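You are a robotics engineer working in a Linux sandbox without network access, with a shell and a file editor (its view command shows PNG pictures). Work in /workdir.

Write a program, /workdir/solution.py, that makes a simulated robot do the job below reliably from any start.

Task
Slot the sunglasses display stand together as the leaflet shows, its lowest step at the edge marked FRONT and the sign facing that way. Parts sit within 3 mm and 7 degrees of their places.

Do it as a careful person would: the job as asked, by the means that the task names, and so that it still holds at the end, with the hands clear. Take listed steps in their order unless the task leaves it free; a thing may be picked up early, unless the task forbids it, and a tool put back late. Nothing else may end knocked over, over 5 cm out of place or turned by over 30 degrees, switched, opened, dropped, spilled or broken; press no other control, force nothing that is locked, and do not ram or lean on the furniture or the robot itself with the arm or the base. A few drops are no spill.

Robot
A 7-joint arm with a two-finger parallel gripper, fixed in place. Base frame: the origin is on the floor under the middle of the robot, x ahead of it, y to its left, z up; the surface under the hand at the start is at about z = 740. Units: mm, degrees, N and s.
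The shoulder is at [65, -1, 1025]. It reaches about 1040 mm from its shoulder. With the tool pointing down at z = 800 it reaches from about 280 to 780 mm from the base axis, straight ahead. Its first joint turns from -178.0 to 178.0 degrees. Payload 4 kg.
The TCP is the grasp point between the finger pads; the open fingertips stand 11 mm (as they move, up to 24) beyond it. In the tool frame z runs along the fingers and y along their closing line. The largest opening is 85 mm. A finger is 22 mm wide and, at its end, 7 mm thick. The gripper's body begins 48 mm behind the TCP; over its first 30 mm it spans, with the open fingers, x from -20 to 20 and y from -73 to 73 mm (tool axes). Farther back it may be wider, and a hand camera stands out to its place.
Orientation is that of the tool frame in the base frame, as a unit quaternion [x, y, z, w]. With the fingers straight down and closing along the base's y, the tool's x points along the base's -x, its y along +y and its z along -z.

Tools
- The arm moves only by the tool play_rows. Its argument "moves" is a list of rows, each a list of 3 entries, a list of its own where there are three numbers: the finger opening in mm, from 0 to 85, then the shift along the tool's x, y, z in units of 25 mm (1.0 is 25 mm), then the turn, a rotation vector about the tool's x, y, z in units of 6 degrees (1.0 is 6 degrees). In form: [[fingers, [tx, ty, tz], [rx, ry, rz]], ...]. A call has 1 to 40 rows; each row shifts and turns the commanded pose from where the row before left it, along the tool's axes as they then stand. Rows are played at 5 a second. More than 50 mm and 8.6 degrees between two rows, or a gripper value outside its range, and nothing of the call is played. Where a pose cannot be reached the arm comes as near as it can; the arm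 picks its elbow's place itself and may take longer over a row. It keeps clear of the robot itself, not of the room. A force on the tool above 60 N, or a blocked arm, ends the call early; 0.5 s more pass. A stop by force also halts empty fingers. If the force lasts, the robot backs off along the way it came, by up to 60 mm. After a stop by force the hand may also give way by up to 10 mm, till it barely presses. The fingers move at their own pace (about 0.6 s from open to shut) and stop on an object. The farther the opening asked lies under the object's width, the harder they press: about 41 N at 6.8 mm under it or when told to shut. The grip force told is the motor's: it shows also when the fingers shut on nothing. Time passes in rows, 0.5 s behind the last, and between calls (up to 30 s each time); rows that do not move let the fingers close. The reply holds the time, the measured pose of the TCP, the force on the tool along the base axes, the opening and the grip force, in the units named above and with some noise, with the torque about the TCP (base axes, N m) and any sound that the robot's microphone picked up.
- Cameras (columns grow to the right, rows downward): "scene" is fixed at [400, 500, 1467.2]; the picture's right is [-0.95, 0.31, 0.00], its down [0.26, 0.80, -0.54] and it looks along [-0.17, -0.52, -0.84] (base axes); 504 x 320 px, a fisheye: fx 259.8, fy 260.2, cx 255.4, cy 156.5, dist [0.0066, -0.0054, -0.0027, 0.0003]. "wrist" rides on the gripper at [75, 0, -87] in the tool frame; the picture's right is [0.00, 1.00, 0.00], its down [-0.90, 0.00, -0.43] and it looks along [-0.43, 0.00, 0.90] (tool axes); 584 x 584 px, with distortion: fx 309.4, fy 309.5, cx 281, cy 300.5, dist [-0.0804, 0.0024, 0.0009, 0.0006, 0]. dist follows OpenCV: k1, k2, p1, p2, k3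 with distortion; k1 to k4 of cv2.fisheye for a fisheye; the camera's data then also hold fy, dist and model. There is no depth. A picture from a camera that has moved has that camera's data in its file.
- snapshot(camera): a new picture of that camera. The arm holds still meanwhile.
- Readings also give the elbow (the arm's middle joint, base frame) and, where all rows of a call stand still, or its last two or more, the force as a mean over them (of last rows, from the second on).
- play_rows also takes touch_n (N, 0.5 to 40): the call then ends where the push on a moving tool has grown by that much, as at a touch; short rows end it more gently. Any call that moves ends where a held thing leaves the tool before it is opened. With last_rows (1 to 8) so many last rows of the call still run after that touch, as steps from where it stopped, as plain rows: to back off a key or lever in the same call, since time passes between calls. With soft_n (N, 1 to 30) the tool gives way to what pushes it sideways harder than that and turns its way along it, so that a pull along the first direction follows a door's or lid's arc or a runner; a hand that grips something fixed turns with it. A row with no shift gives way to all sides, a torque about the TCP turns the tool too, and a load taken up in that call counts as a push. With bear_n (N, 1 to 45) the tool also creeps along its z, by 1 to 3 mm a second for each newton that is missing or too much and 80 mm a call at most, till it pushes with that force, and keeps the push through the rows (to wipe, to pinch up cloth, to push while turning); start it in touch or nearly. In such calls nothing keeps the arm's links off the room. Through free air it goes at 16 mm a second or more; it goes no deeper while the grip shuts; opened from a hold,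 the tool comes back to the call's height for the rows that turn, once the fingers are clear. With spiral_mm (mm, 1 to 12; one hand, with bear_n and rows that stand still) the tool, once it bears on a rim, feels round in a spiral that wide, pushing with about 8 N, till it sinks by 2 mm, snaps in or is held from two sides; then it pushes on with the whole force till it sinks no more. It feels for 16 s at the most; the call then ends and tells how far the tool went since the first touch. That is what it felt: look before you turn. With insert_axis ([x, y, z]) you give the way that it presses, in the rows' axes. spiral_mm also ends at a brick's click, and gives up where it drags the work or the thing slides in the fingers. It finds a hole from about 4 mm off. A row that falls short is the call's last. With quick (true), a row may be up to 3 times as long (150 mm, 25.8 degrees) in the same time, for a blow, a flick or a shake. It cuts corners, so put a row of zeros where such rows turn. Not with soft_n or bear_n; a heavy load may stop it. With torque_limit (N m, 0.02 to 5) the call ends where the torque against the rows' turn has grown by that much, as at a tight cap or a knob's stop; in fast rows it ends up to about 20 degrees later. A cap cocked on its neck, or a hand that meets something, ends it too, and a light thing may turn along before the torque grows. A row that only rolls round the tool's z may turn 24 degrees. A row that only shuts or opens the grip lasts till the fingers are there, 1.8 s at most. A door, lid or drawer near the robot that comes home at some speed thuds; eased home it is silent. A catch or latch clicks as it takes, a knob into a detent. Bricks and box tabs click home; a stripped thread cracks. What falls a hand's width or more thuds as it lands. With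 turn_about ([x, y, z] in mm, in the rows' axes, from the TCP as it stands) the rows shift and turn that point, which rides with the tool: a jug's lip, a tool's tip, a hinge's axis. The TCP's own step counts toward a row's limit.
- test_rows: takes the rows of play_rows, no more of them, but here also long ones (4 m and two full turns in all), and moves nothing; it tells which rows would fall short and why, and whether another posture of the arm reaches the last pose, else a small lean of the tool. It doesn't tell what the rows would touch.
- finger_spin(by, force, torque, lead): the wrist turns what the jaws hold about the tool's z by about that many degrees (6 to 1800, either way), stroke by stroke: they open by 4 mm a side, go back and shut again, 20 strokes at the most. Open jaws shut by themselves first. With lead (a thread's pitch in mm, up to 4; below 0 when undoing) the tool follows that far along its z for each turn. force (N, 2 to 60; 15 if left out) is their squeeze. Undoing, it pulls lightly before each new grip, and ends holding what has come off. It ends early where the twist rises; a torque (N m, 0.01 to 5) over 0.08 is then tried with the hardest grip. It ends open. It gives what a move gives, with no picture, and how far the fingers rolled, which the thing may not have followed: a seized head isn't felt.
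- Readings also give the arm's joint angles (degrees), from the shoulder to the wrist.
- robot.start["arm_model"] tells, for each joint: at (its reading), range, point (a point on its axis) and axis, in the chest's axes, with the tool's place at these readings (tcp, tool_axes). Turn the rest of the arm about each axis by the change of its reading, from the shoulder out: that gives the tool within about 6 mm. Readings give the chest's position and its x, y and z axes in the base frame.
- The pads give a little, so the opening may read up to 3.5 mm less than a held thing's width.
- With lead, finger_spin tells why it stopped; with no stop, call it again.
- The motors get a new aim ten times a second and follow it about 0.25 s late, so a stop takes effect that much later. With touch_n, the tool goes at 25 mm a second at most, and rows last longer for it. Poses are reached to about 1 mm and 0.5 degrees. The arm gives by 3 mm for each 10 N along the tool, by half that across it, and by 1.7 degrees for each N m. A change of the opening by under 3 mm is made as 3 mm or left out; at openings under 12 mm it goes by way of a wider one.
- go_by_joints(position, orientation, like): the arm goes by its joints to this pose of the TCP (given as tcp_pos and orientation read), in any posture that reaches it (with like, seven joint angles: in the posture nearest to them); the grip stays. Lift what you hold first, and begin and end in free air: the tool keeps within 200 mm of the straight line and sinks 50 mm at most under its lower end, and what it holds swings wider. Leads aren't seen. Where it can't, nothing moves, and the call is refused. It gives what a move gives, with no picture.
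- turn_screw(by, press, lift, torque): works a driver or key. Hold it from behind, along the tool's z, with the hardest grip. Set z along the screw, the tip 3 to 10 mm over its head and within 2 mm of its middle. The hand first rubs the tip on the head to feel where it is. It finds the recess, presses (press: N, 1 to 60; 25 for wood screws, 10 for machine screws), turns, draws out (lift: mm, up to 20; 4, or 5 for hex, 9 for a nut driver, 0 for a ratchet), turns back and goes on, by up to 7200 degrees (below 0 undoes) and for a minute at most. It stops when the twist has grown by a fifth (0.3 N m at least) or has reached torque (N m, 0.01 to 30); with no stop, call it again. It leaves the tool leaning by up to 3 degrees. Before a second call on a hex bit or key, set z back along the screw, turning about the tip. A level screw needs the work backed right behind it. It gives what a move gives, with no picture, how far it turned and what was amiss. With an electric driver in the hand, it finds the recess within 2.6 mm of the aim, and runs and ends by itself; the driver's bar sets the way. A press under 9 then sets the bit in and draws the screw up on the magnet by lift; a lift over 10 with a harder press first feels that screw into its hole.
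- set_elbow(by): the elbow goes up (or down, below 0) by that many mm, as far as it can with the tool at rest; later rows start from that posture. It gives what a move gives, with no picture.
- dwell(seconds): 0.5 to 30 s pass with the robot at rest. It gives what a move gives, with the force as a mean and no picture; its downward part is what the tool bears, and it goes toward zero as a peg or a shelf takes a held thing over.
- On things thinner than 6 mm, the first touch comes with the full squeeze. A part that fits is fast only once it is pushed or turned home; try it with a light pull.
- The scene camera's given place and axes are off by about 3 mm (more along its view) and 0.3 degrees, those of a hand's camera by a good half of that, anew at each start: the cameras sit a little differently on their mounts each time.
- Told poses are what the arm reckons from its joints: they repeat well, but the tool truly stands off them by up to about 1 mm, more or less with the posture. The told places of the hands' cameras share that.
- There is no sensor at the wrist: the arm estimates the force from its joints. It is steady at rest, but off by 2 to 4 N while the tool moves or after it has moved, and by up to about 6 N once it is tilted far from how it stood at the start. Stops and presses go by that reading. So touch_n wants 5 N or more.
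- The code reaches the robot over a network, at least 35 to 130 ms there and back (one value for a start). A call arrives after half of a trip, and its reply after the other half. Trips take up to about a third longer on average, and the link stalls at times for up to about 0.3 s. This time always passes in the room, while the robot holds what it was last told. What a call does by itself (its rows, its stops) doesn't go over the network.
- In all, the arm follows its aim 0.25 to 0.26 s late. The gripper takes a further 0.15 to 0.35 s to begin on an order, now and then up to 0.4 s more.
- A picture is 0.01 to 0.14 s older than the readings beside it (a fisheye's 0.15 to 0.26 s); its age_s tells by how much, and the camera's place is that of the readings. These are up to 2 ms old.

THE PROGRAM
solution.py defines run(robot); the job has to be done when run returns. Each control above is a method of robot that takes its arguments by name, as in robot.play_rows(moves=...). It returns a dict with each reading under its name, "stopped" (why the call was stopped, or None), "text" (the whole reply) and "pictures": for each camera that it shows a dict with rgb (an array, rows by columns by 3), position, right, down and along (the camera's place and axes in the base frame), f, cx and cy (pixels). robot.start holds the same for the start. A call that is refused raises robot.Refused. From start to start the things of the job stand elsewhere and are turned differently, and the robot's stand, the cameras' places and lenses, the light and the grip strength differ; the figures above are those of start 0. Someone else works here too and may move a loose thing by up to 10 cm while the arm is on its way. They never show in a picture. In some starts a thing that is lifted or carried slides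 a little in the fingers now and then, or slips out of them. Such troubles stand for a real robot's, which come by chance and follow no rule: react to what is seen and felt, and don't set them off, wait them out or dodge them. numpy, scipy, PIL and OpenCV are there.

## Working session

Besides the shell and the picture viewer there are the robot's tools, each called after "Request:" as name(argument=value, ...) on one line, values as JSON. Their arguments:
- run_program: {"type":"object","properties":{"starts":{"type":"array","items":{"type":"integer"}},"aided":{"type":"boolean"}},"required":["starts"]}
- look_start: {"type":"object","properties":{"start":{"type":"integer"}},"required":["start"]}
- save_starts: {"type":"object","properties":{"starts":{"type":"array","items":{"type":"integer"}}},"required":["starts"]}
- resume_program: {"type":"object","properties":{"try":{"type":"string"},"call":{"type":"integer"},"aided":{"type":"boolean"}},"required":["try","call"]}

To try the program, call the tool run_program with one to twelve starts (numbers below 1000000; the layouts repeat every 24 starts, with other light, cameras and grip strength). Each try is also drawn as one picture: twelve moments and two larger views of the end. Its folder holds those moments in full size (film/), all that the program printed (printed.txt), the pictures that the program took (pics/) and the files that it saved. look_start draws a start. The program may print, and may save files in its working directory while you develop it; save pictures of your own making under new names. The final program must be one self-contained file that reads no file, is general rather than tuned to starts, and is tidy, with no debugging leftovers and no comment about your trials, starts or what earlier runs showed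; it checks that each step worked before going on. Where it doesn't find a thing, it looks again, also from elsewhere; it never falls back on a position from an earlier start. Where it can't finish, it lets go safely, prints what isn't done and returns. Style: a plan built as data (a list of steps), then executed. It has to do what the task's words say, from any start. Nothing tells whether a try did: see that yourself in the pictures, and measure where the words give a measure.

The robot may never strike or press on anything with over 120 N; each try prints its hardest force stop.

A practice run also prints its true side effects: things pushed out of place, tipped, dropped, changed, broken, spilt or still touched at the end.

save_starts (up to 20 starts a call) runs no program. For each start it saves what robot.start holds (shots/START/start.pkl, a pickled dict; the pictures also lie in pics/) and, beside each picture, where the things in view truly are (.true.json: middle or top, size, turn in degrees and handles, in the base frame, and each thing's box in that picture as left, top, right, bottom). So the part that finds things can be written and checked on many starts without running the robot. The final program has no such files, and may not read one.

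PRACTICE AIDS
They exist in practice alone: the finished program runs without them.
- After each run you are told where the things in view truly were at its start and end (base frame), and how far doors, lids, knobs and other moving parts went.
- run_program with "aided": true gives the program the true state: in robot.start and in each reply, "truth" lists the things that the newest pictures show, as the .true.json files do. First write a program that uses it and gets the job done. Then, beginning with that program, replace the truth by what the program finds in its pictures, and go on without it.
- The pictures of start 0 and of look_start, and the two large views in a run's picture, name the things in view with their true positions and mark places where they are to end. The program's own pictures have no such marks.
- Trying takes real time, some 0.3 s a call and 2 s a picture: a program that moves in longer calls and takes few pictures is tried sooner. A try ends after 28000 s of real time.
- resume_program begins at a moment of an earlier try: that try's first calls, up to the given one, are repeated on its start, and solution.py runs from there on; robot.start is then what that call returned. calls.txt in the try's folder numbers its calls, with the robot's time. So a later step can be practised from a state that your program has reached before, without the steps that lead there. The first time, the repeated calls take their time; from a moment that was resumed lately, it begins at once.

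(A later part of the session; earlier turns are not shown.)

View /workdir/dev/a.png

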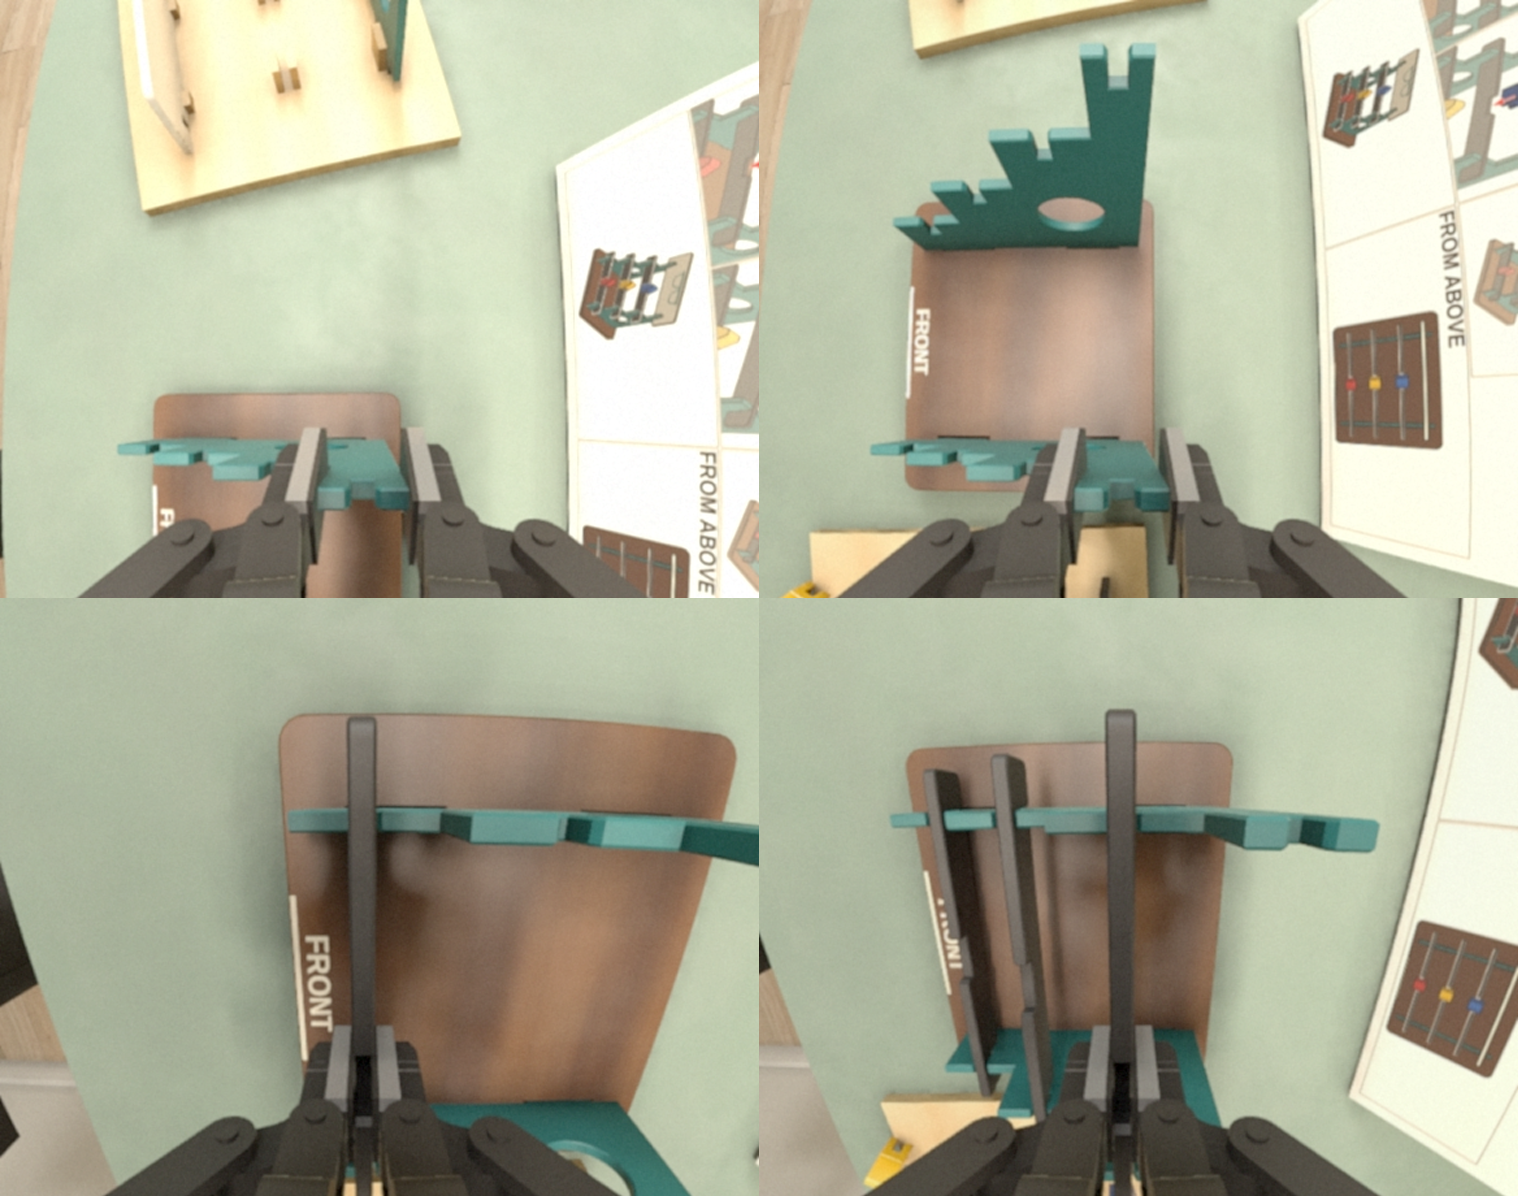

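```bash
cd /workdir; ls -la . src dev runs; wc -l src/*.py dev/*.py; cat src/00_head.py src/10_geometry.py src/20_kit.py
```

```text
.:
total 64
drwxr-xr-x  8 agent agent  4096 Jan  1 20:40 .
drwxr-xr-x 22 root  root   4096 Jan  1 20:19 ..
drwxr-xr-x  2 agent agent  4096 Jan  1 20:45 dev
drwxr-xr-x  2 agent agent  4096 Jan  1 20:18 pics
drwxr-xr-x 10 agent agent  4096 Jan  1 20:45 runs
drwxr-xr-x 26 agent agent  4096 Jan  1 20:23 shots
-rw-r--r--  1 agent agent 32490 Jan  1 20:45 solution.py
drwxr-xr-x  2 agent agent  4096 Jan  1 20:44 src
drwxr-xr-x  3 agent agent  4096 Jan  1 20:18 start0

dev:
total 26072
drwxr-xr-x 2 agent agent    4096 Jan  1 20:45 .
drwxr-xr-x 8 agent agent    4096 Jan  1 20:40 ..
-rw-r--r-- 1 agent agent 2202157 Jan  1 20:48 a.png
-rw-r--r-- 1 agent agent 1132544 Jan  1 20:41 b.png
-rw-r--r-- 1 agent agent    4788 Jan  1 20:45 exp1.py
-rw-r--r-- 1 agent agent    1969 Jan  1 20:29 explib.py
-rw-r--r-- 1 agent agent     752 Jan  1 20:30 leaf.py
-rw-r--r-- 1 agent agent 1897892 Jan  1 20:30 leaf0.png
-rw-r--r-- 1 agent agent 1405181 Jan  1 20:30 leaf1.png
-rw-r--r-- 1 agent agent 1373710 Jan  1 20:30 leaf2.png
-rw-r--r-- 1 agent agent 1921619 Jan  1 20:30 leaf3.png
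-rw-r--r-- 1 agent agent 1935149 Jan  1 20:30 leaf4.png
-rw-r--r-- 1 agent agent 1402951 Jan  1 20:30 leaf5.png
-rw-r--r-- 1 agent agent 1396846 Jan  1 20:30 leaf6.png
-rw-r--r-- 1 agent agent    3834 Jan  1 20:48 lib.py
-rw-r--r-- 1 agent agent     676 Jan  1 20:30 m.py
-rw-r--r-- 1 agent agent     809 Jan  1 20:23 mont.py
-rw-r--r-- 1 agent agent    1395 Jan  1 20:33 rect.py
-rw-r--r-- 1 agent agent 2867308 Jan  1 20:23 scene_a.png
-rw-r--r-- 1 agent agent 2892058 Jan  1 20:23 scene_b.png
-rw-r--r-- 1 agent agent     179 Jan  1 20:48 t.py
-rw-r--r-- 1 agent agent 3134877 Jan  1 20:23 wrist_a.png
-rw-r--r-- 1 agent agent 3053986 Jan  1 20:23 wrist_b.png

runs:
total 40
drwxr-xr-x 10 agent agent 4096 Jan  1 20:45 .
drwxr-xr-x  8 agent agent 4096 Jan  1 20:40 ..
drwxr-xr-x  3 agent agent 4096 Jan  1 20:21 002_start1
drwxr-xr-x  4 agent agent 4096 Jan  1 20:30 004_start22
drwxr-xr-x  4 agent agent 4096 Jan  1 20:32 005_start2
drwxr-xr-x  4 agent agent 4096 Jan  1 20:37 006_start22
drwxr-xr-x  4 agent agent 4096 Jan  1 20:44 007_start22
drwxr-xr-x  4 agent agent 4096 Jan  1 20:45 008_start22
drwxr-xr-x  4 agent agent 4096 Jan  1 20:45 008_start46
drwxr-xr-x  4 agent agent 4096 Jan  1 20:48 009_start22

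src:
total 48
drwxr-xr-x 2 agent agent 4096 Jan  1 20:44 .
drwxr-xr-x 8 agent agent 4096 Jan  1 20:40 ..
-rw-r--r-- 1 agent agent  259 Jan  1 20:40 00_head.py
-rw-r--r-- 1 agent agent 6366 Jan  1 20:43 10_geometry.py
-rw-r--r-- 1 agent agent 6295 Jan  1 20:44 20_kit.py
-rw-r--r-- 1 agent agent 9155 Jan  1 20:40 30_vision.py
-rw-r--r-- 1 agent agent 5627 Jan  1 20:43 40_arm.py
   11 src/00_head.py
  169 src/10_geometry.py
  137 src/20_kit.py
  185 src/30_vision.py
  124 src/40_arm.py
   88 dev/exp1.py
   36 dev/explib.py
   12 dev/leaf.py
   69 dev/lib.py
   14 dev/m.py
   18 dev/mont.py
   21 dev/rect.py
    4 dev/t.py
  888 total
"""Slots the sunglasses display stand together."""

import functools
import itertools

import cv2
import numpy as np
from scipy.ndimage import gaussian_filter1d, grey_dilation
from scipy.spatial import ConvexHull
from scipy.spatial.transform import Rotation

# ---------------------------------------------------------------- poses

X, Y, Z = np.eye(3)


def pose(shift=(0, 0, 0), turn=(0, 0, 0)):
    """A 4 x 4 pose from a shift (mm) and a rotation vector (degrees)."""
    out = np.eye(4)
    out[:3, :3] = cv2.Rodrigues(np.radians(np.array(turn, float)))[0]
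    out[:3, 3] = shift
    return out


def flat(x, y, z, yaw=0.0):
    return pose((x, y, z), (0, 0, yaw))


def pose_of(axes, origin):
    out = np.eye(4)
    out[:3, :3] = axes
    out[:3, 3] = origin
    return out


def inverse(frame):
    return pose_of(frame[:3, :3].T, -frame[:3, :3].T @ frame[:3, 3])


def apply(frame, points):
    return np.asarray(points, float) @ frame[:3, :3].T + frame[:3, 3]


def turn_of(frame):
    return Rotation.from_matrix(frame[:3, :3]).as_rotvec(degrees=True)


def yaw_of(vector):
    return float(np.degrees(np.arctan2(vector[1], vector[0])))


def heading(yaw):
    return np.array([np.cos(np.radians(yaw)), np.sin(np.radians(yaw)), 0.0])


def wrap(angle):
    return (angle + 180.0) % 360.0 - 180.0


def unit(vector):
    return np.asarray(vector, float) / np.linalg.norm(vector)


def shifted(frame, shift):
    """The frame moved along the robot's base axes."""
    return pose_of(frame[:3, :3], frame[:3, 3] + shift)


def gap(one, other):
    """Distance (mm) and angle (degrees) between two poses."""
    step = inverse(one) @ other
    return np.linalg.norm(step[:3, 3]), np.linalg.norm(turn_of(step))


def between(one, other, share):
    turn = turn_of(inverse(one) @ other) * share
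    return shifted(one @ pose(turn=turn), (other[:3, 3] - one[:3, 3]) * share)


def hand_pose(position, yaw, lean=0.0):
    """Fingers down, camera toward yaw; lean swings the fingertips toward the camera's side."""
    return flat(*position, yaw) @ pose(turn=(180, 0, 0)) @ pose(turn=(0, lean, 0))


# ---------------------------------------------------------------- shapes

def box(xs, ys, zs):
    """A convex solid as its corners."""
    return np.array(list(itertools.product(xs, ys, zs)), float)


def prism(outline, half):
    """A convex solid from an outline in x and z, half thick to either side."""
    return np.array([(x, y, z) for x, z in outline for y in (-half, half)], float)


def mirrored(outline):
    return list(outline) + [(-x, z) for x, z in reversed(outline)]


def ring(points):
    return list(zip(points, list(points[1:]) + [points[0]]))


def arc(centre, radius, first, last, steps=4):
    angles = np.radians(np.linspace(first, last, steps + 1))
    return [(centre[0] + radius * np.cos(a), centre[1] + radius * np.sin(a)) for a in angles]


def plate_edges(outline, half, across=()):
    """The edges round both faces of a plate, and those across it at the given corners."""
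    rims = [ring([(x, y, z) for x, z in outline]) for y in (-half, half)]
    return rims[0] + rims[1] + [((x, -half, z), (x, half, z)) for x, z in across]


class Shape:
    """A rigid thing: points along the edges that a camera sees, and convex solids."""

    def __init__(self, edges, solids, spacing=3.0):
        points, tangents = [np.zeros((0, 3))], [np.zeros((0, 3))]
        for first, last in np.array(edges, float).reshape(-1, 2, 3):
            length = np.linalg.norm(last - first)
            if length > 3.5:
                count = max(int(length / spacing), 4 if length > 5.5 else 1)
                along = 1.3 + (length - 2.6) * (np.arange(count) + 0.5) / count
                points.append(first + np.outer(along, unit(last - first)))
                tangents.append(np.tile(unit(last - first), (count, 1)))
        self.points, self.tangents = np.vstack(points), np.vstack(tangents)
        self.solids = solids
        faces = [np.unique(ConvexHull(s).equations.round(6), axis=0) for s in solids]
        most = max(len(f) for f in faces)
        self.faces = np.array([np.vstack([f] + [f[:1]] * (most - len(f))) for f in faces])
        self.corners = np.vstack(solids)
        self.low, self.high = self.corners.min(0), self.corners.max(0)
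        self.middle = (self.low + self.high) / 2
        self.radius = np.linalg.norm(self.corners - self.middle, axis=1).max()

    def skin(self):
        """Points along the edges of the solids."""
        points = [self.corners]
        for solid, faces in zip(self.solids, self.faces):
            on = np.abs(solid @ faces[:, :3].T + faces[:, 3]) < 1e-2
            on = on[:, np.unique(faces, axis=0, return_index=True)[1]]
            for i, j in itertools.combinations(range(len(solid)), 2):
                if (on[i] & on[j]).sum() > 1:
                    length = np.linalg.norm(solid[i] - solid[j])
                    points.append(np.linspace(solid[i], solid[j], min(int(length / 5), 30) + 2)[1:-1])
        return np.vstack(points)

    def nearness(self, points, limit):
        """The least distance of any of the points from the shape, up to the limit."""
        near = points[((points > self.low - limit) & (points < self.high + limit)).all(1)]
        return min(self.distance(near).min(), limit) if len(near) else limit

    def heights(self, points):
        return np.tensordot(points, self.faces[..., :3], (-1, -1)) + self.faces[..., 3]

    def distance(self, points):
        """How far points lie outside the shape, at least; below 0 inside."""
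        return self.heights(points).max(-1).min(-1)

    def hides(self, points, eye, margin):
        """Which points are hidden from the eye by the shape, grown by the margin."""
        start, end = self.heights(points) - margin, self.heights(eye) - margin
        cut = start / np.where(np.abs(start - end) < 1e-9, 1e-9, start - end)
        enters = np.where(start > 0, np.where(end > 0, 2.0, cut), 0.0).max(-1)
        leaves = np.where((end > 0) & (start <= 0), cut, 1.0).min(-1)
        return (enters < leaves).any(-1)


def clearance(shape, place, others, limit=30.0):
    """The room between a shape and other things (shape, pose), up to the limit."""
    for other, where in others:
        relative = inverse(where) @ place
        middle = apply(relative, shape.middle)
        if np.linalg.norm(middle - middle.clip(other.low, other.high)) < shape.radius + limit:
            limit = other.nearness(apply(relative, shape.skin), limit)
            limit = shape.nearness(apply(inverse(relative), other.skin), limit)
    return limit
# ---------------------------------------------------------------- the kit
# Each part's frame has x along its length, y through its thickness, z up from its foot.

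TABLE_Z = 740.0
HALF = 3.0
BASE_TOP = 18.0
BOARD_TOP = 12.0
SPAN = 70.0
TAB = 13.2
STEPS = ((-78, -56, 53.5), (-34, -12, 91.5), (10, 32, 129.5), (54, 66, 171.5))
NOTCH_HALF = 3.6
SIDE_NOTCH = 14.0
CROSS_NOTCH = 16.0
SEAT = 22.0
REST_SLOT = 12.0


def make_base():
    corners = ((93, 76), (-93, 76), (-93, -76), (93, -76))
    outline = [p for k, c in enumerate(corners) for p in arc(c, 12, 90 * k, 90 * k + 90)]
    edges = ring([(x, y, BASE_TOP) for x, y in outline])
    for x, y in itertools.product((-SPAN, SPAN), (-45, 45)):
        edges += ring([(x + 3.6 * i, y + 18.7 * j, BASE_TOP)
                       for i, j in ((-1, -1), (1, -1), (1, 1), (-1, 1))])
    return Shape(edges, [box((-105, 105), (-88, 88), (0, BASE_TOP))], 4.0)


def make_side():
    outline, across, solids = [], [], []
    ends = [first for first, _, _ in STEPS[1:]] + [78]
    for (first, notch, top), last in zip(STEPS, ends):
        floor, left, right = top - SIDE_NOTCH, notch - NOTCH_HALF, notch + NOTCH_HALF
        outline += [(first, top), (left - 1, top), (left, top - 3), (left, floor),
                    (right, floor), (right, top - 3), (right + 1, top), (last, top)]
        across += [(first, top), (left - 1, top), (right + 1, top)]
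        solids += [box((first, left), (-HALF, HALF), (TAB, top)),
                   box((right, min(last + 1, 78)), (-HALF, HALF), (TAB, top)),
                   box((first, 78), (-HALF, HALF), (TAB, floor))]
    foot = [(78, TAB), (63, TAB), (63, 3), (61, 0), (29, 0), (27, 3), (27, TAB)]
    solids += [box((x - 18, x + 18), (-HALF, HALF), (0, TAB + 1)) for x in (-45, 45)]
    edges = plate_edges(outline + mirrored(foot), HALF, across + [(78, STEPS[-1][2])])
    edges += plate_edges(arc((36, 61), 20, 0, 360, 18)[:-1], HALF)
    return Shape(edges, solids)


def make_cross(height, radius, seat):
    """A rail or the sign: a plate with two notches from below, and a seat on top or none."""
    left, right = SPAN - NOTCH_HALF, SPAN + NOTCH_HALF
    half = [(left - 1, 0), (left, 3), (left, CROSS_NOTCH), (right, CROSS_NOTCH), (right, 3),
            (right + 1, 0)] + arc((92 - radius, radius), radius, -90, 0, 2)
    half += arc((92 - radius, height - radius), radius, 0, 90, 3)
    across = [(92 - 0.03 * radius, height - 0.8 * radius)]
    if seat:
        half += [(13, height), (12, height - 2), (12, SEAT)]
        across += [(13, height)]
    top = [(92, height - radius), (92 - radius, height)]
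    solids = [box((-left, left), (-HALF, HALF), (0, SEAT if seat else height))]
    for way in (-1, 1):
        inner = 12 if seat else 0
        solids += [prism([(way * x, z) for x, z in piece], HALF) for piece in (
            [(inner, height), (inner, CROSS_NOTCH), (92, CROSS_NOTCH)] + top,
            [(right, 0), (92 - radius, 0), (92, radius), (92, CROSS_NOTCH + 1), (right, CROSS_NOTCH + 1)])]
    return Shape(plate_edges(mirrored(half), HALF, mirrored(across)), solids)


def make_rest():
    profile = mirrored([(11, 0), (11, 18.3), (3.9, 39), (2.8, 40)])
    edges = plate_edges(profile, 9.9, mirrored([(11, 0), (11, 18.3), (3.5, 39.7)])[1:-1])
    slot = [(9.9, 0), (4, 0), (NOTCH_HALF, REST_SLOT)]
    for x in (-11, 11):
        points = [(x, y, z) for y, z in mirrored(slot)]
        edges += list(zip(points, points[1:]))
    return Shape(edges, [prism(profile, 9.9)], 2.0)


def make_board(holders):
    """A parts board with pairs of blocks (x, y, half length, height) that hold plates upright."""
    solids = [box((-125, 125), (-125, 125), (0, BOARD_TOP))]
    for (x, y, half, height), i, j in itertools.product(holders, (-1, 1), (-1, 1)):
        solids.append(box((i * x - half, i * x + half), (y + j * 3.6, y + j * 11.6),
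                          (BOARD_TOP, BOARD_TOP + height)))
    rim = ring([(-125, -125, BOARD_TOP), (125, -125, BOARD_TOP),
                (125, 125, BOARD_TOP), (-125, 125, BOARD_TOP)])
    return Shape(rim, solids, 6.0)


BASE = make_base()
SIDE = make_side()
RAIL = make_cross(30, 3, seat=True)
SIGN = make_cross(66, 5, seat=False)
REST = make_rest()
RAIL_BOARD = make_board([(50, y, 7, 10) for y in (-20, 38, 96)])
SIDE_BOARD = make_board([(50, -80, 7, 10), (45, 5, 12, 22), (45, 85, 12, 22)])


# ---------------------------------------------------------------- the hand

MOUNT = pose_of(Rotation.from_matrix([[0, -0.9027, -0.4302], [1, 0, 0], [0, -0.4302, 0.9027]])
                .as_matrix(), (74.7, 1.55, -88.3))
PAD_LENGTH = 37.5


def fingertip(opening):
    """How far the fingertips stand beyond the TCP."""
    return min(np.sqrt(57.15 ** 2 - (opening / 2 - 4.9) ** 2) - 32.1, 24.0)


@functools.cache
def hand_shape(opening):
    """The fingers, their links and the palm, with the rims of the pads as edges."""
    inner, tip = opening / 2, fingertip(opening)
    edges, solids = [], [box((-20, 20), (-40, 40), (-80, -48))]
    for way in (-1, 1):
        def piece(half, outline):
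            return np.array([(x, way * y, z) for x in (-half, half) for y, z in outline])

        root = tip - PAD_LENGTH
        solids += [
            piece(11, [(inner, tip), (inner + 7, tip), (inner + 7, root), (inner, root)]),
            piece(8, [(inner, tip - 3), (inner + 12, tip - 3), (inner + 16, root), (inner, root)]),
            piece(19.5, [(inner + 1, root - 2), (inner + 15, root), (19, -70), (5, -70)]),
            piece(14, [(inner + 4, root), (inner + 30, root - 6), (inner + 33, root - 14),
                       (62 + inner / 4, -78), (10, -78)])]
        edges += ring([(x, way * inner, z) for x, z in ((11, root), (11, tip), (-11, tip), (-11, root))])
    return Shape(edges, solids, 2.0)


@functools.cache
def hand_hull(opening):
    """The whole hand, with its camera and the wrist behind it."""
    def drum(radius, zs):
        return np.array([(x, y, z) for x, y in arc((0, 0), radius, 0, 360, 10)[:-1] for z in zs])

    camera = apply(MOUNT, box((-26, 26), (-26, 26), (-34, 4)))
    extras = [drum(43, (-78, -150)), drum(50, (-150, -350)), camera,
              box((30, 85), (-26, 26), (-150, -105)), box((30, 90), (-52, 52), (-215, -150))]
    return Shape([], hand_shape(opening).solids + extras)
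```

```bash
cd /workdir; cat src/30_vision.py src/40_arm.py
```

```text
# ---------------------------------------------------------------- pictures

class View:
    """A picture, its lens and the camera's pose."""

    def __init__(self, picture, tool=None, opening=None):
        self.rgb = np.asarray(picture["rgb"], np.float32)
        axes = np.column_stack([picture[k] for k in ("right", "down", "along")])
        self.told = pose_of(Rotation.from_matrix(axes).as_matrix(), picture["position"])
        self.camera = self.told
        self.focal = np.array([picture["f"], picture.get("fy", picture["f"])])
        self.centre = np.array([picture["cx"], picture["cy"]])
        self.dist = np.array(picture["dist"], float)
        self.fisheye = picture.get("model") == "fisheye"
        self.tool, self.opening = tool, opening

    @property
    def eye(self):
        return self.camera[:3, 3]

    def lens(self, local):
        """Pixels of points given in the camera's frame."""
        x, y, z = np.moveaxis(local, -1, 0)
        if self.fisheye:
            radius = np.hypot(x, y) + 1e-9
            angle = np.arctan2(radius, z)
            gain = angle * np.polyval(np.r_[self.dist[::-1], 1], angle ** 2) / radius
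            u, v, ahead = x * gain, y * gain, angle < 1.5
        else:
            k1, k2, p1, p2, k3 = self.dist
            x, y = x / np.maximum(z, 1e-3), y / np.maximum(z, 1e-3)
            r2 = x * x + y * y
            gain = 1 + r2 * (k1 + r2 * (k2 + r2 * k3))
            u = x * gain + 2 * p1 * x * y + p2 * (r2 + 2 * x * x)
            v = y * gain + 2 * p2 * x * y + p1 * (r2 + 2 * y * y)
            ahead = (z > 1) & (r2 < 3.2)
        return np.where(ahead[..., None], np.stack([u, v], -1) * self.focal + self.centre, -1e4)

    def project(self, points):
        return self.lens(apply(inverse(self.camera), points))

    def rays(self, pixels):
        """Unit directions, in base axes, through pixels of the wrist camera."""
        matrix = np.array([[self.focal[0], 0, self.centre[0]],
                           [0, self.focal[1], self.centre[1]], [0, 0, 1]])
        plain = cv2.undistortPoints(np.asarray(pixels, float).reshape(-1, 1, 2), matrix, self.dist)
        local = np.c_[plain[:, 0], np.ones(len(plain))]
        return local / np.linalg.norm(local, axis=1, keepdims=True) @ self.camera[:3, :3].T

    def on_level(self, pixels, z):
        rays = self.rays(pixels)
        return self.eye + rays * ((z - self.eye[2]) / np.minimum(rays[:, 2], -1e-3))[:, None]

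    def inside(self, pixels, border=3):
        size = np.array(self.rgb.shape[1::-1])
        return ((pixels > border) & (pixels < size - 1 - border)).all(-1)

    def sample(self, image, pixels):
        """Values of an image at pixels, which are an array of rows by columns by 2."""
        return cv2.remap(image, pixels.astype(np.float32), None, cv2.INTER_LINEAR,
                         borderMode=cv2.BORDER_REPLICATE)

    def unhidden(self, points, others):
        """Which points lie in the picture, clear of the other things (shape, pose, margin)."""
        seen = self.inside(self.project(points))
        for shape, place, margin in others:
            if seen.any():
                back = inverse(place)
                seen[seen] = ~shape.hides(apply(back, points[seen]), apply(back, self.eye), margin)
        return seen


# ---------------------------------------------------------------- fitting shapes to edges

PROFILE_STEP = 0.5
FAINTEST_EDGE = 3.5


class Trace:
    """The edges that a view shows near those of a shape at a supposed pose."""

    def __init__(self, view, shape, place, others, reach):
        seen = view.unhidden(apply(place, shape.points), [(shape, place, -0.15)] + others)
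        self.view, self.points = view, shape.points[seen]
        if not seen.any():
            return
        self.pixels = view.project(apply(place, self.points))
        along = view.project(apply(place, self.points + 0.5 * shape.tangents[seen])) - self.pixels
        length = np.linalg.norm(along, axis=1, keepdims=True) + 1e-9
        along /= length
        self.normals = along[:, ::-1] * (1, -1)
        self.weights = np.minimum(length[:, 0] / 0.35, 1.0)
        self.offsets = np.arange(-reach, reach + 0.01, PROFILE_STEP)
        line = self.pixels[:, None] + self.offsets[:, None] * self.normals[:, None]
        strips = [view.sample(view.rgb, line + k * along[:, None]) for k in (-1.5, 0.0, 1.5)]
        slope = gaussian_filter1d(sum(strips) / 3, 1.5, axis=1, order=1, mode="nearest")
        self.slope = np.linalg.norm(slope, axis=2) / PROFILE_STEP
        sideways = gaussian_filter1d(strips[2] - strips[0], 1.5, axis=1, mode="nearest") / 3
        left, mid, right = self.slope[:, :-2], self.slope[:, 1:-1], self.slope[:, 2:]
        peak = (mid > left) & (mid >= right) & (mid > FAINTEST_EDGE)
        peak &= np.linalg.norm(sideways, axis=2)[:, 1:-1] < 0.6 * mid + 1.0
        vertex = 0.5 * (left - right) / np.minimum(left - 2 * mid + right, -1e-6)
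        self.peaks = np.where(peak, self.offsets[1:-1] + vertex * PROFILE_STEP, 1e3)
        self.strength = np.where(peak, mid / (mid + 8.0), 0.0)

    def moves(self, local):
        """How far each point moves across its edge with the shape at this pose to the camera."""
        return ((self.view.lens(apply(local, self.points)) - self.pixels) * self.normals).sum(1)

    def nearest(self, moves):
        index = np.abs(self.peaks - moves[:, None]).argmin(1)[:, None]
        found = np.take_along_axis(self.peaks, index, 1)[:, 0]
        return found - moves, np.take_along_axis(self.strength, index, 1)[:, 0] * self.weights

    def scores(self, moves, blur):
        """For rows of moves, how well the points would lie on edges."""
        size = 2 * int(2.5 * blur / PROFILE_STEP) + 1
        bell = ((np.arange(size) - size // 2) * PROFILE_STEP / blur) ** 2 / 2
        table = np.exp(grey_dilation(np.log(self.strength + 1e-4), structure=-bell[None]))
        table = np.pad(table * self.weights[:, None], ((0, 0), (1, 1)))
        index = np.rint((moves - self.offsets[0]) / PROFILE_STEP).astype(int)
        return table[np.arange(len(table)), index.clip(0, table.shape[1] - 1)].sum(1)


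class Match:
    """The outcome of a fit: its values, the edge points in view and the share that matched."""

    def __init__(self, values, points=0, share=0.0, spread=None):
        self.values, self.points, self.share, self.spread = values, points, share, spread


def align(sights, model, doubt, search=True):
    """Finds the values that lay shapes on the edges in pictures.

    sights lists (view, shape, other things); model(values) gives each shape's pose to its
    camera; doubt is the standard deviation of each value about zero.
    """
    doubt = np.asarray(doubt, float)
    free = np.flatnonzero(doubt > 0)
    values, random = np.zeros(len(doubt)), np.random.default_rng(0)

    def trace(reach):
        traces = [Trace(view, shape, view.camera @ local, others, reach)
                  for (view, shape, others), local in zip(sights, model(values))]
        used = [i for i, t in enumerate(traces) if len(t.points)]

        def moves(at):
            locals_ = model(at)
            return [traces[i].moves(locals_[i]) for i in used]

        nudged = [moves(values + 1e-3 * doubt * (np.arange(len(doubt)) == k)) for k in free]
        slopes = [np.column_stack(column) / 1e-3 for column in zip(*nudged)]
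        return [traces[i] for i in used], slopes, moves

    for width in (1.0, 0.3) if search else ():
        traces, slopes, _ = trace(2)
        if not traces:
            return Match(values)
        sway = width * np.percentile(np.linalg.norm(np.vstack(slopes), axis=1), 80)
        traces, slopes, _ = trace(np.clip(np.ceil(3 * sway) + 4, 6, 70))
        best = np.zeros((1, len(free)))
        for scatter in (1.0, 0.45, 0.2, 0.1):
            tried = np.repeat(best, 1200 // len(best), axis=0)
            tried = np.vstack([best, tried + random.normal(0, width * scatter, tried.shape)])
            blur = max(0.9, 0.35 * sway * scatter)
            score = sum(t.scores(tried @ s.T, blur) for t, s in zip(traces, slopes))
            score = score * (1 - 0.01 * ((tried + values[free] / doubt[free]) ** 2).sum(1))
            best = tried[np.argsort(-score)[:20]]
        values[free] += best[0] * doubt[free]

    for widths in ((2.0, 1.4, 1.0), (1.0, 0.7, 0.6, 0.6)):
        traces, slopes, moves = trace(6)
        if not traces:
            return Match(values)
        slope = np.vstack(slopes)
        for width in widths:
            miss, weight = np.hstack([t.nearest(m) for t, m in zip(traces, moves(values))])
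            weight = weight * np.exp(-0.5 * (miss / (1.5 * width)) ** 2)
            known = slope.T @ (slope * weight[:, None]) + np.eye(len(free))
            step = np.linalg.solve(known, slope.T @ (weight * miss) - values[free] / doubt[free])
            values[free] += step * doubt[free]
    spread = np.zeros(len(doubt))
    spread[free] = np.sqrt(np.diag(np.linalg.inv(known))) * doubt[free]
    counts = np.hstack([t.weights for t in traces])
    return Match(values, counts.sum(), counts[np.abs(miss) < 1.2].sum() / counts.sum(), spread)
# ---------------------------------------------------------------- the arm

class Trouble(Exception):
    """A step did not work out; it may be tried again."""


class Kinematics:
    """The arm with its elbow straight above the line from shoulder to wrist."""

    def __init__(self, start):
        model = start["arm_model"]
        points = np.array(model["point"]) + start["chest position"]
        self.shoulder = np.r_[points[0, :2], points[1, 2]]
        self.upper = np.linalg.norm(points[3] - self.shoulder)
        self.fore = np.linalg.norm(points[5] - points[3])
        self.hand = np.linalg.norm(np.array(model["tcp"]) - model["point"][5])
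        self.ranges = np.array(model["range"], float)

    def bearing(self, point):
        return yaw_of(point[:2] - self.shoulder[:2])

    def wrist(self, tool):
        return tool[:3, 3] - self.hand * tool[:3, 2]

    def slack(self, tool):
        """How much farther the arm could stretch."""
        return self.upper + self.fore - np.linalg.norm(self.wrist(tool) - self.shoulder)

    def joints(self, tool, near=np.zeros(7)):
        """Joint angles for a tool pose, or None where a joint would come close to its end."""
        line = self.wrist(tool) - self.shoulder
        cosine = (line @ line - self.upper ** 2 - self.fore ** 2) / (2 * self.upper * self.fore)
        if self.slack(tool) < 6 or cosine < -1:
            return None
        bend = np.arccos(cosine)
        rise = np.arctan2(self.fore * np.sin(bend), self.upper + self.fore * cosine)
        pitch, bend = np.degrees([np.arctan2(np.hypot(*line[:2]), line[2]) - rise, bend])
        forearm = flat(0, 0, 0, yaw_of(line)) @ pose(turn=(0, pitch + bend, 0))
        left = forearm[:3, :3].T @ tool[:3, :3] @ np.diag([-1.0, -1.0, 1.0])
        roll, spin = yaw_of(left[:, 2]), yaw_of(left[2] * (-1, 1, 1))
        tilt = np.degrees(np.arccos(left[2, 2].clip(-1, 1)))
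        both = [np.array([yaw_of(line), pitch, 0, bend, wrap(k - roll), way * tilt, wrap(k - spin)])
                for k, way in ((0, 1), (180, -1))]
        best = min(both, key=lambda q: abs(q[4] - near[4]))
        room = np.minimum(best - self.ranges[:, 0], self.ranges[:, 1] - best)
        return best if (room > (10, 5, 0, 3, 25, 3, 22)).all() else None

    def forearm(self, tool, joints):
        """Points along the forearm."""
        elbow = apply(flat(*self.shoulder, joints[0]) @ pose(turn=(0, joints[1], 0)), Z * self.upper)
        return np.linspace(elbow, self.wrist(tool), 8)


class Arm:
    """Moves the hand and keeps track of its pose, its aim and its opening."""

    def __init__(self, robot):
        self.robot = robot
        self.model = Kinematics(robot.start)
        self.correction = np.eye(4)
        self.order = 85.0
        self.note(robot.start)
        self.aim = self.tool

    def note(self, reply):
        self.reading = reply
        self.tool = pose_of(Rotation.from_quat(reply["orientation"]).as_matrix(), reply["tcp_pos"])
        self.opening = reply["grip_width"]
        self.force = np.array(reply["force"], float)
        self.angles = np.array(reply["joint angles"], float)
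        return reply["stopped"]

    def play(self, poses, **options):
        """Plays one row to each pose; gives the reason for a stop, or None."""
        for first in range(0, len(poses), 40):
            batch = [self.aim] + poses[first:first + 40]
            steps = [inverse(a) @ b for a, b in zip(batch, batch[1:])]
            rows = [[float(self.order), (s[:3, 3] / 25).tolist(), (turn_of(s) / 6).tolist()]
                    for s in steps]
            stopped = self.note(self.robot.play_rows(moves=rows, **options))
            self.aim = batch[-1]
            if stopped and "row's line" in stopped:
                self.aim = min((between(a, b, k) for a, b in zip(batch, batch[1:])
                                for k in np.linspace(0, 1, 11)), key=lambda p: gap(p, self.tool)[0])
            elif stopped or options.keys() & {"bear_n", "soft_n"}:
                self.aim = self.tool
            if stopped:
                return stopped
        return None

    def glide(self, *goals, step=30.0, turn=7.0, **options):
        """Goes through the goals in straight lines."""
        poses, last = [], self.aim
        for goal in goals:
            distance, angle = gap(last, goal)
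            count = int(max(distance / step, angle / turn)) + 1
            poses += [between(last, goal, (k + 1) / count) for k in range(count)]
            last = goal
        return self.play(poses, **options)

    def move(self, *goals, step=30.0):
        """A move through free air, which has to arrive."""
        stopped = self.glide(*goals, step=step)
        distance, angle = gap(self.tool, goals[-1])
        self.aim = between(self.aim, self.tool, 0.15)
        if stopped or distance > 4 or angle > 2.5:
            self.aim = self.tool
            raise Trouble(f"the hand did not arrive ({stopped or 'out of reach'})")

    def grip(self, opening):
        self.order = opening
        self.play([self.aim])

    def swing(self, goal):
        """Goes by the joints, into the posture with the elbow up."""
        self.note(self.robot.go_by_joints(
            position=goal[:3, 3].tolist(), like=self.model.joints(goal).tolist(),
            orientation=Rotation.from_matrix(goal[:3, :3]).as_quat().tolist()))
        self.aim = goal if gap(goal, self.tool)[0] < 3 else self.tool

    def look(self):
        view = View(self.robot.snapshot(camera="wrist")["pictures"]["wrist"], self.tool, self.opening)
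        view.camera = view.told @ self.correction
        return view
```

```bash
cd /workdir; cat dev/exp1.py dev/lib.py
```

```text
import pickle
np.set_printoptions(precision=2,suppress=True,linewidth=170)
SHOTS=[]
def handof(v,m=2): return (hand_shape(round(v.opening)),v.tool,m)
def fitpart(shape,place,vs,doubt,others=[],search=True,pivot=None):
    c=pose(shape.middle if pivot is None else pivot)
    f=lambda x: place@c@pose(x[:3],x[3:6])@inverse(c)
    m=align([(v,shape,[handof(v)]+others) for v in vs],lambda x:[inverse(v.camera)@f(x) for v in vs],doubt,search)
    print('  fit',m.values,round(m.points),round(m.share,2),m.spread)
    return f(m.values),m
def run(robot):
    try: main(robot)
    finally: pickle.dump(SHOTS,open('shots.pkl','wb'))
def main(robot):
    a=Arm(robot)
    def look(tag):
        v=a.look(); SHOTS.append(dict(tag=tag,rgb=v.rgb.astype('u1'),camera=v.camera,tool=v.tool,opening=v.opening)); return v
    def show(t,ref=None):
        e=inverse(a.aim if ref is None else ref)@a.tool
        print(t,a.reading['clock'],(a.reading['stopped'] or '')[:60],'err',e[:3,3],turn_of(e),'z',a.tool[2,3],'F',a.force,'grip',a.opening,a.reading['finger_force'],'q3',a.angles[2],a.reading.get('sound',''))
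    B=flat(529,55,740,-90); Q=flat(518,449,740,-77); P=flat(492,-205,740,-87)
    a.swing(hand_pose((480,55,1000),0))
    vs=[]
    for yaw in (-85,0,85):
        a.move(hand_pose(B[:3,3]+(0,0,130)-40*heading(yaw),yaw)); vs.append(look('cal'))
    f=lambda x: B@pose(x[:3],(0,0,x[3]))
    m=align([(v,BASE,[handof(v)]) for v in vs],lambda x:[inverse(v.told@pose(x[4:7],x[7:10]))@f(x) for v in vs],[3,3,.5,1,2,2,2,.2,.2,.2])
    B=f(m.values); a.correction=pose(m.values[4:7],m.values[7:10]); print('calib',m.values,m.share)
    placed=[]
    for y,x in ((5,-70),(85,70)):
        S=Q@flat(0,y,12)
        G=hand_pose((66,0,160),90,28)
        a.order=40
        a.move(shifted(a.aim,(0,0,1020-a.aim[2,3])),S@G@pose((0,0,-70)))
        for tr in range(4):
            S,m=fitpart(SIDE,S,[look('side')],[5,2,.5,1,.5,1])
            a.move(S@G,step=15); show('at')
            a.grip(0); show('shut'); H=inverse(a.tool)@S
            for k in range(4):
                st=a.glide(shifted(a.aim,(0,0,10)),step=5); show('lift')
                if st: break
            if not st and a.reading['finger_force']>10 and a.opening>18: break
            a.grip(40); a.move(S@G@pose((0,0,-70)))
        goal=B@flat(x,0,BASE_TOP-TAB,90)
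        up=shifted(goal,(0,0,TAB+12))
        a.move(shifted(a.aim,(-30,0,55)),shifted(up@inverse(H),(-170,0,70)),shifted(up@inverse(H),(-170,0,20)),up@inverse(H))
        for k in range(2):
            v=look('hover')
            S,m=fitpart(SIDE,v.tool@H,[v],[1,1,1,1,1,1],pivot=(66,0,155)); H=inverse(v.tool)@S
            B,m=fitpart(BASE,B,[v],[1,1,.5,0,0,.5],[(SIDE,S,2)]+placed)
            goal=B@flat(x,0,BASE_TOP-TAB,90)
            e=inverse(goal)@S; print('off',e[:3,3],turn_of(e))
            a.move(shifted(goal,(0,0,TAB+4))@inverse(H)); show('hover')
        end=goal@inverse(H)
        for k in range(3):
            a.glide(shifted(end,(0,0,-2)),step=2,touch_n=6); show('down',end)
            if a.tool[2,3]<end[2,3]+1.5: break
        look('in')
        a.grip(40); show('open',end)
        a.move(a.aim@pose((0,0,-60)),step=15)
        S,m=fitpart(SIDE,goal,[look('after')],[1,1,1,1,1,1],pivot=(0,0,0)); placed.append((SIDE,S,1))
    for (first,y,top),hy in zip(STEPS,(-20,38,96)):
        S=P@flat(0,hy,12); G=hand_pose((0,0,28),180)
        a.order=18
        a.move(shifted(a.aim,(0,0,1000-a.aim[2,3])),shifted(S@G,(0,0,200)),shifted(S@G,(0,0,60)))
        S,m=fitpart(RAIL,S,[look('rail')],[2,2,.5,1,.3,1])
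        a.move(S@G,step=15); show('at')
        a.grip(0); show('shut'); H=inverse(a.tool)@S
        a.move(shifted(a.aim,(0,0,20)),step=8); show('lift')
        goal=B@flat(0,y,BASE_TOP-TAB+top-30)
        up=shifted(goal,(0,0,42))
        a.move(shifted(a.aim,(0,0,170)),shifted(goal@inverse(H),(0,0,970-(goal@inverse(H))[2,3])),up@inverse(H))
        for k in range(2):
            v=look('hover')
            S,m=fitpart(RAIL,v.tool@H,[v],[1,1,1,.3,1,.5]); H=inverse(v.tool)@S
            B,m=fitpart(BASE,B,[v],[1,1,.5,0,0,.5],[(RAIL,S,2)]+placed)
            goal=B@flat(0,y,BASE_TOP-TAB+top-30)
            for i in range(2): fitpart(SIDE,B@flat(-70+140*i,0,BASE_TOP-TAB,90),[v],[.5,.5,.5,1,.3,.3],[(RAIL,S,2)],pivot=(0,0,0))
            e=inverse(goal)@S; print('off',e[:3,3],turn_of(e))
            a.move(shifted(goal,(0,0,34))@inverse(H)); show('hover')
        end=goal@inverse(H)
        for k in range(3):
            a.glide(shifted(end,(0,0,-2)),step=2,touch_n=6); show('down',end)
            if a.tool[2,3]<end[2,3]+1.5: break
        look('in')
        a.grip(18); show('open',end)
        a.move(a.aim@pose((0,0,-60)),step=15)
        S,m=fitpart(RAIL,goal,[look('after')],[1,1,2,1,1,1]); placed.append((RAIL,S,1))
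import glob,pickle,json,sys,time
exec('\n\n'.join(open(f).read() for f in sorted(glob.glob('/workdir/src/*.py'))))
def shots(run): return pickle.load(open(f'/workdir/runs/{run}/shots.pkl','rb'))
def draw(view,items,scale=3,crop=None,gamma=0.75):
    im=(255*(view.rgb[...,::-1]/255.)**gamma).astype('u1')
    im=cv2.resize(im,None,fx=scale,fy=scale,interpolation=cv2.INTER_CUBIC)
    allp=[]
    for it in items:
        shape,place=it[:2]; others=it[2] if len(it)>2 else []
        P=apply(place,shape.points); seen=view.unhidden(P,[(shape,place,-.15)]+others)
        for u in view.project(P[seen]):
            allp.append(u); cv2.circle(im,tuple(np.rint(((u+.5)*scale-.5)*16).astype(int)),16,(255,0,255),-1,cv2.LINE_AA,4)
    if crop=='auto' and allp:
        a=np.array(allp); crop=(*np.maximum(a.min(0)-15,0),*(a.max(0)+15))
    if crop is not None and crop!='auto':
        c=(np.array(crop)*scale).astype(int); im=im[c[1]:c[3],c[0]:c[2]]
    return im
def tile(ims,cols,path='/workdir/dev/a.png'):
    H=max(i.shape[0] for i in ims);W=max(i.shape[1] for i in ims)
    ims=[np.pad(i,((0,H-i.shape[0]),(0,W-i.shape[1]),(0,0))) for i in ims]
    while len(ims)%cols: ims.append(ims[0]*0)
    cv2.imwrite(path,np.vstack([np.hstack(ims[k:k+cols]) for k in range(0,len(ims),cols)]))
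np.set_printoptions(precision=2,suppress=True,linewidth=170)
def views(run,idx=None):
    out=[]
    for s in shots(run):
        if 'wrist' in s['pictures']:
            v=View(s['pictures']['wrist']); v.tool=v.told@inverse(MOUNT); v.opening=s.get('grip',85.2); out.append(v)
    return out if idx is None else [out[i] for i in idx]
def handof(v,m=3): return (hand_shape(round(v.opening)),v.camera@inverse(MOUNT),m)
def fitpart(shape,place,vs,doubt,others=[],search=True):
    c=pose(shape.middle)
    f=lambda x: place@c@pose(x[:3],x[3:6])@inverse(c)
    m=align([(v,shape,[handof(v)]+others) for v in vs],lambda x:[inverse(v.camera)@f(x) for v in vs],doubt,search)
    return f(m.values),m
def calib(vs,place):
    f=lambda x: place@pose(x[:3],(0,0,x[3]))
    def model(x): return [inverse(v.told@pose(x[4:7],x[7:10])@pose(x[10+6*i:13+6*i],x[13+6*i:16+6*i]))@f(x) for i,v in enumerate(vs)]
    m=align([(v,BASE,[handof(v)]) for v in vs],lambda x:model(np.r_[x,np.zeros(6*len(vs))]),[3,3,1,1,2,2,2,.2,.2,.2])
    x0=np.r_[m.values,np.zeros(6*len(vs))]
    m=align([(v,BASE,[handof(v)]) for v in vs],lambda x:model(x0+x),[3,3,1,1,2,2,2,.2,.2,.2]+[.2,.2,.2,.02,.02,.02]*len(vs),False)
    x=x0+m.values
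    return f(x),x,m
def calibrated(run,idx,B):
    vs=views(run); P,x,m=calib([vs[i] for i in idx],B)
    for v in vs: v.camera=v.told@pose(x[4:7],x[7:10])
    return vs,P
def edge_report(shape,items,normal=Y,minn=6):
    acc={}
    for v,place,others in items:
        t=Trace(v,shape,place,[handof(v)]+others,5)
        if not len(t.points): continue
        miss,w=t.nearest(np.zeros(len(t.points)))
        idx=[np.flatnonzero((shape.points==p).all(1))[0] for p in t.points]
        for i,k in enumerate(idx):
            p,tg=shape.points[k],shape.tangents[k]
            n=np.cross(normal,tg)
            if np.linalg.norm(n)<.9 or abs(miss[i])>3 or w[i]<.4: continue
            if np.abs(n).max()<.999: continue
            ax=np.abs(n).argmax(); n=np.eye(3)[ax]
            g=(v.project(apply(place,p+.1*n))-t.pixels[i])@t.normals[i]/.1
            if abs(g)>.6: acc.setdefault(('xyz'[ax],round(p[ax],1)),[]).append(miss[i]/g)
    print('; '.join(f'{k[0]}={k[1]}: {k[1]+np.median(d):.2f} ({len(d)},{np.std(d):.1f})' for k,d in sorted(acc.items()) if len(d)>=minn))
_P0=pickle.load(open('/workdir/shots/0/start.pkl','rb'))['pictures']['wrist']
def tagged(run):
    out=[]
    for s in shots(run):
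        v=View(dict(_P0,rgb=s['rgb']),s['tool'],s['opening']); v.camera=s['camera']; v.tag=s['tag']; v.extra=s; out.append(v)
    return out
```

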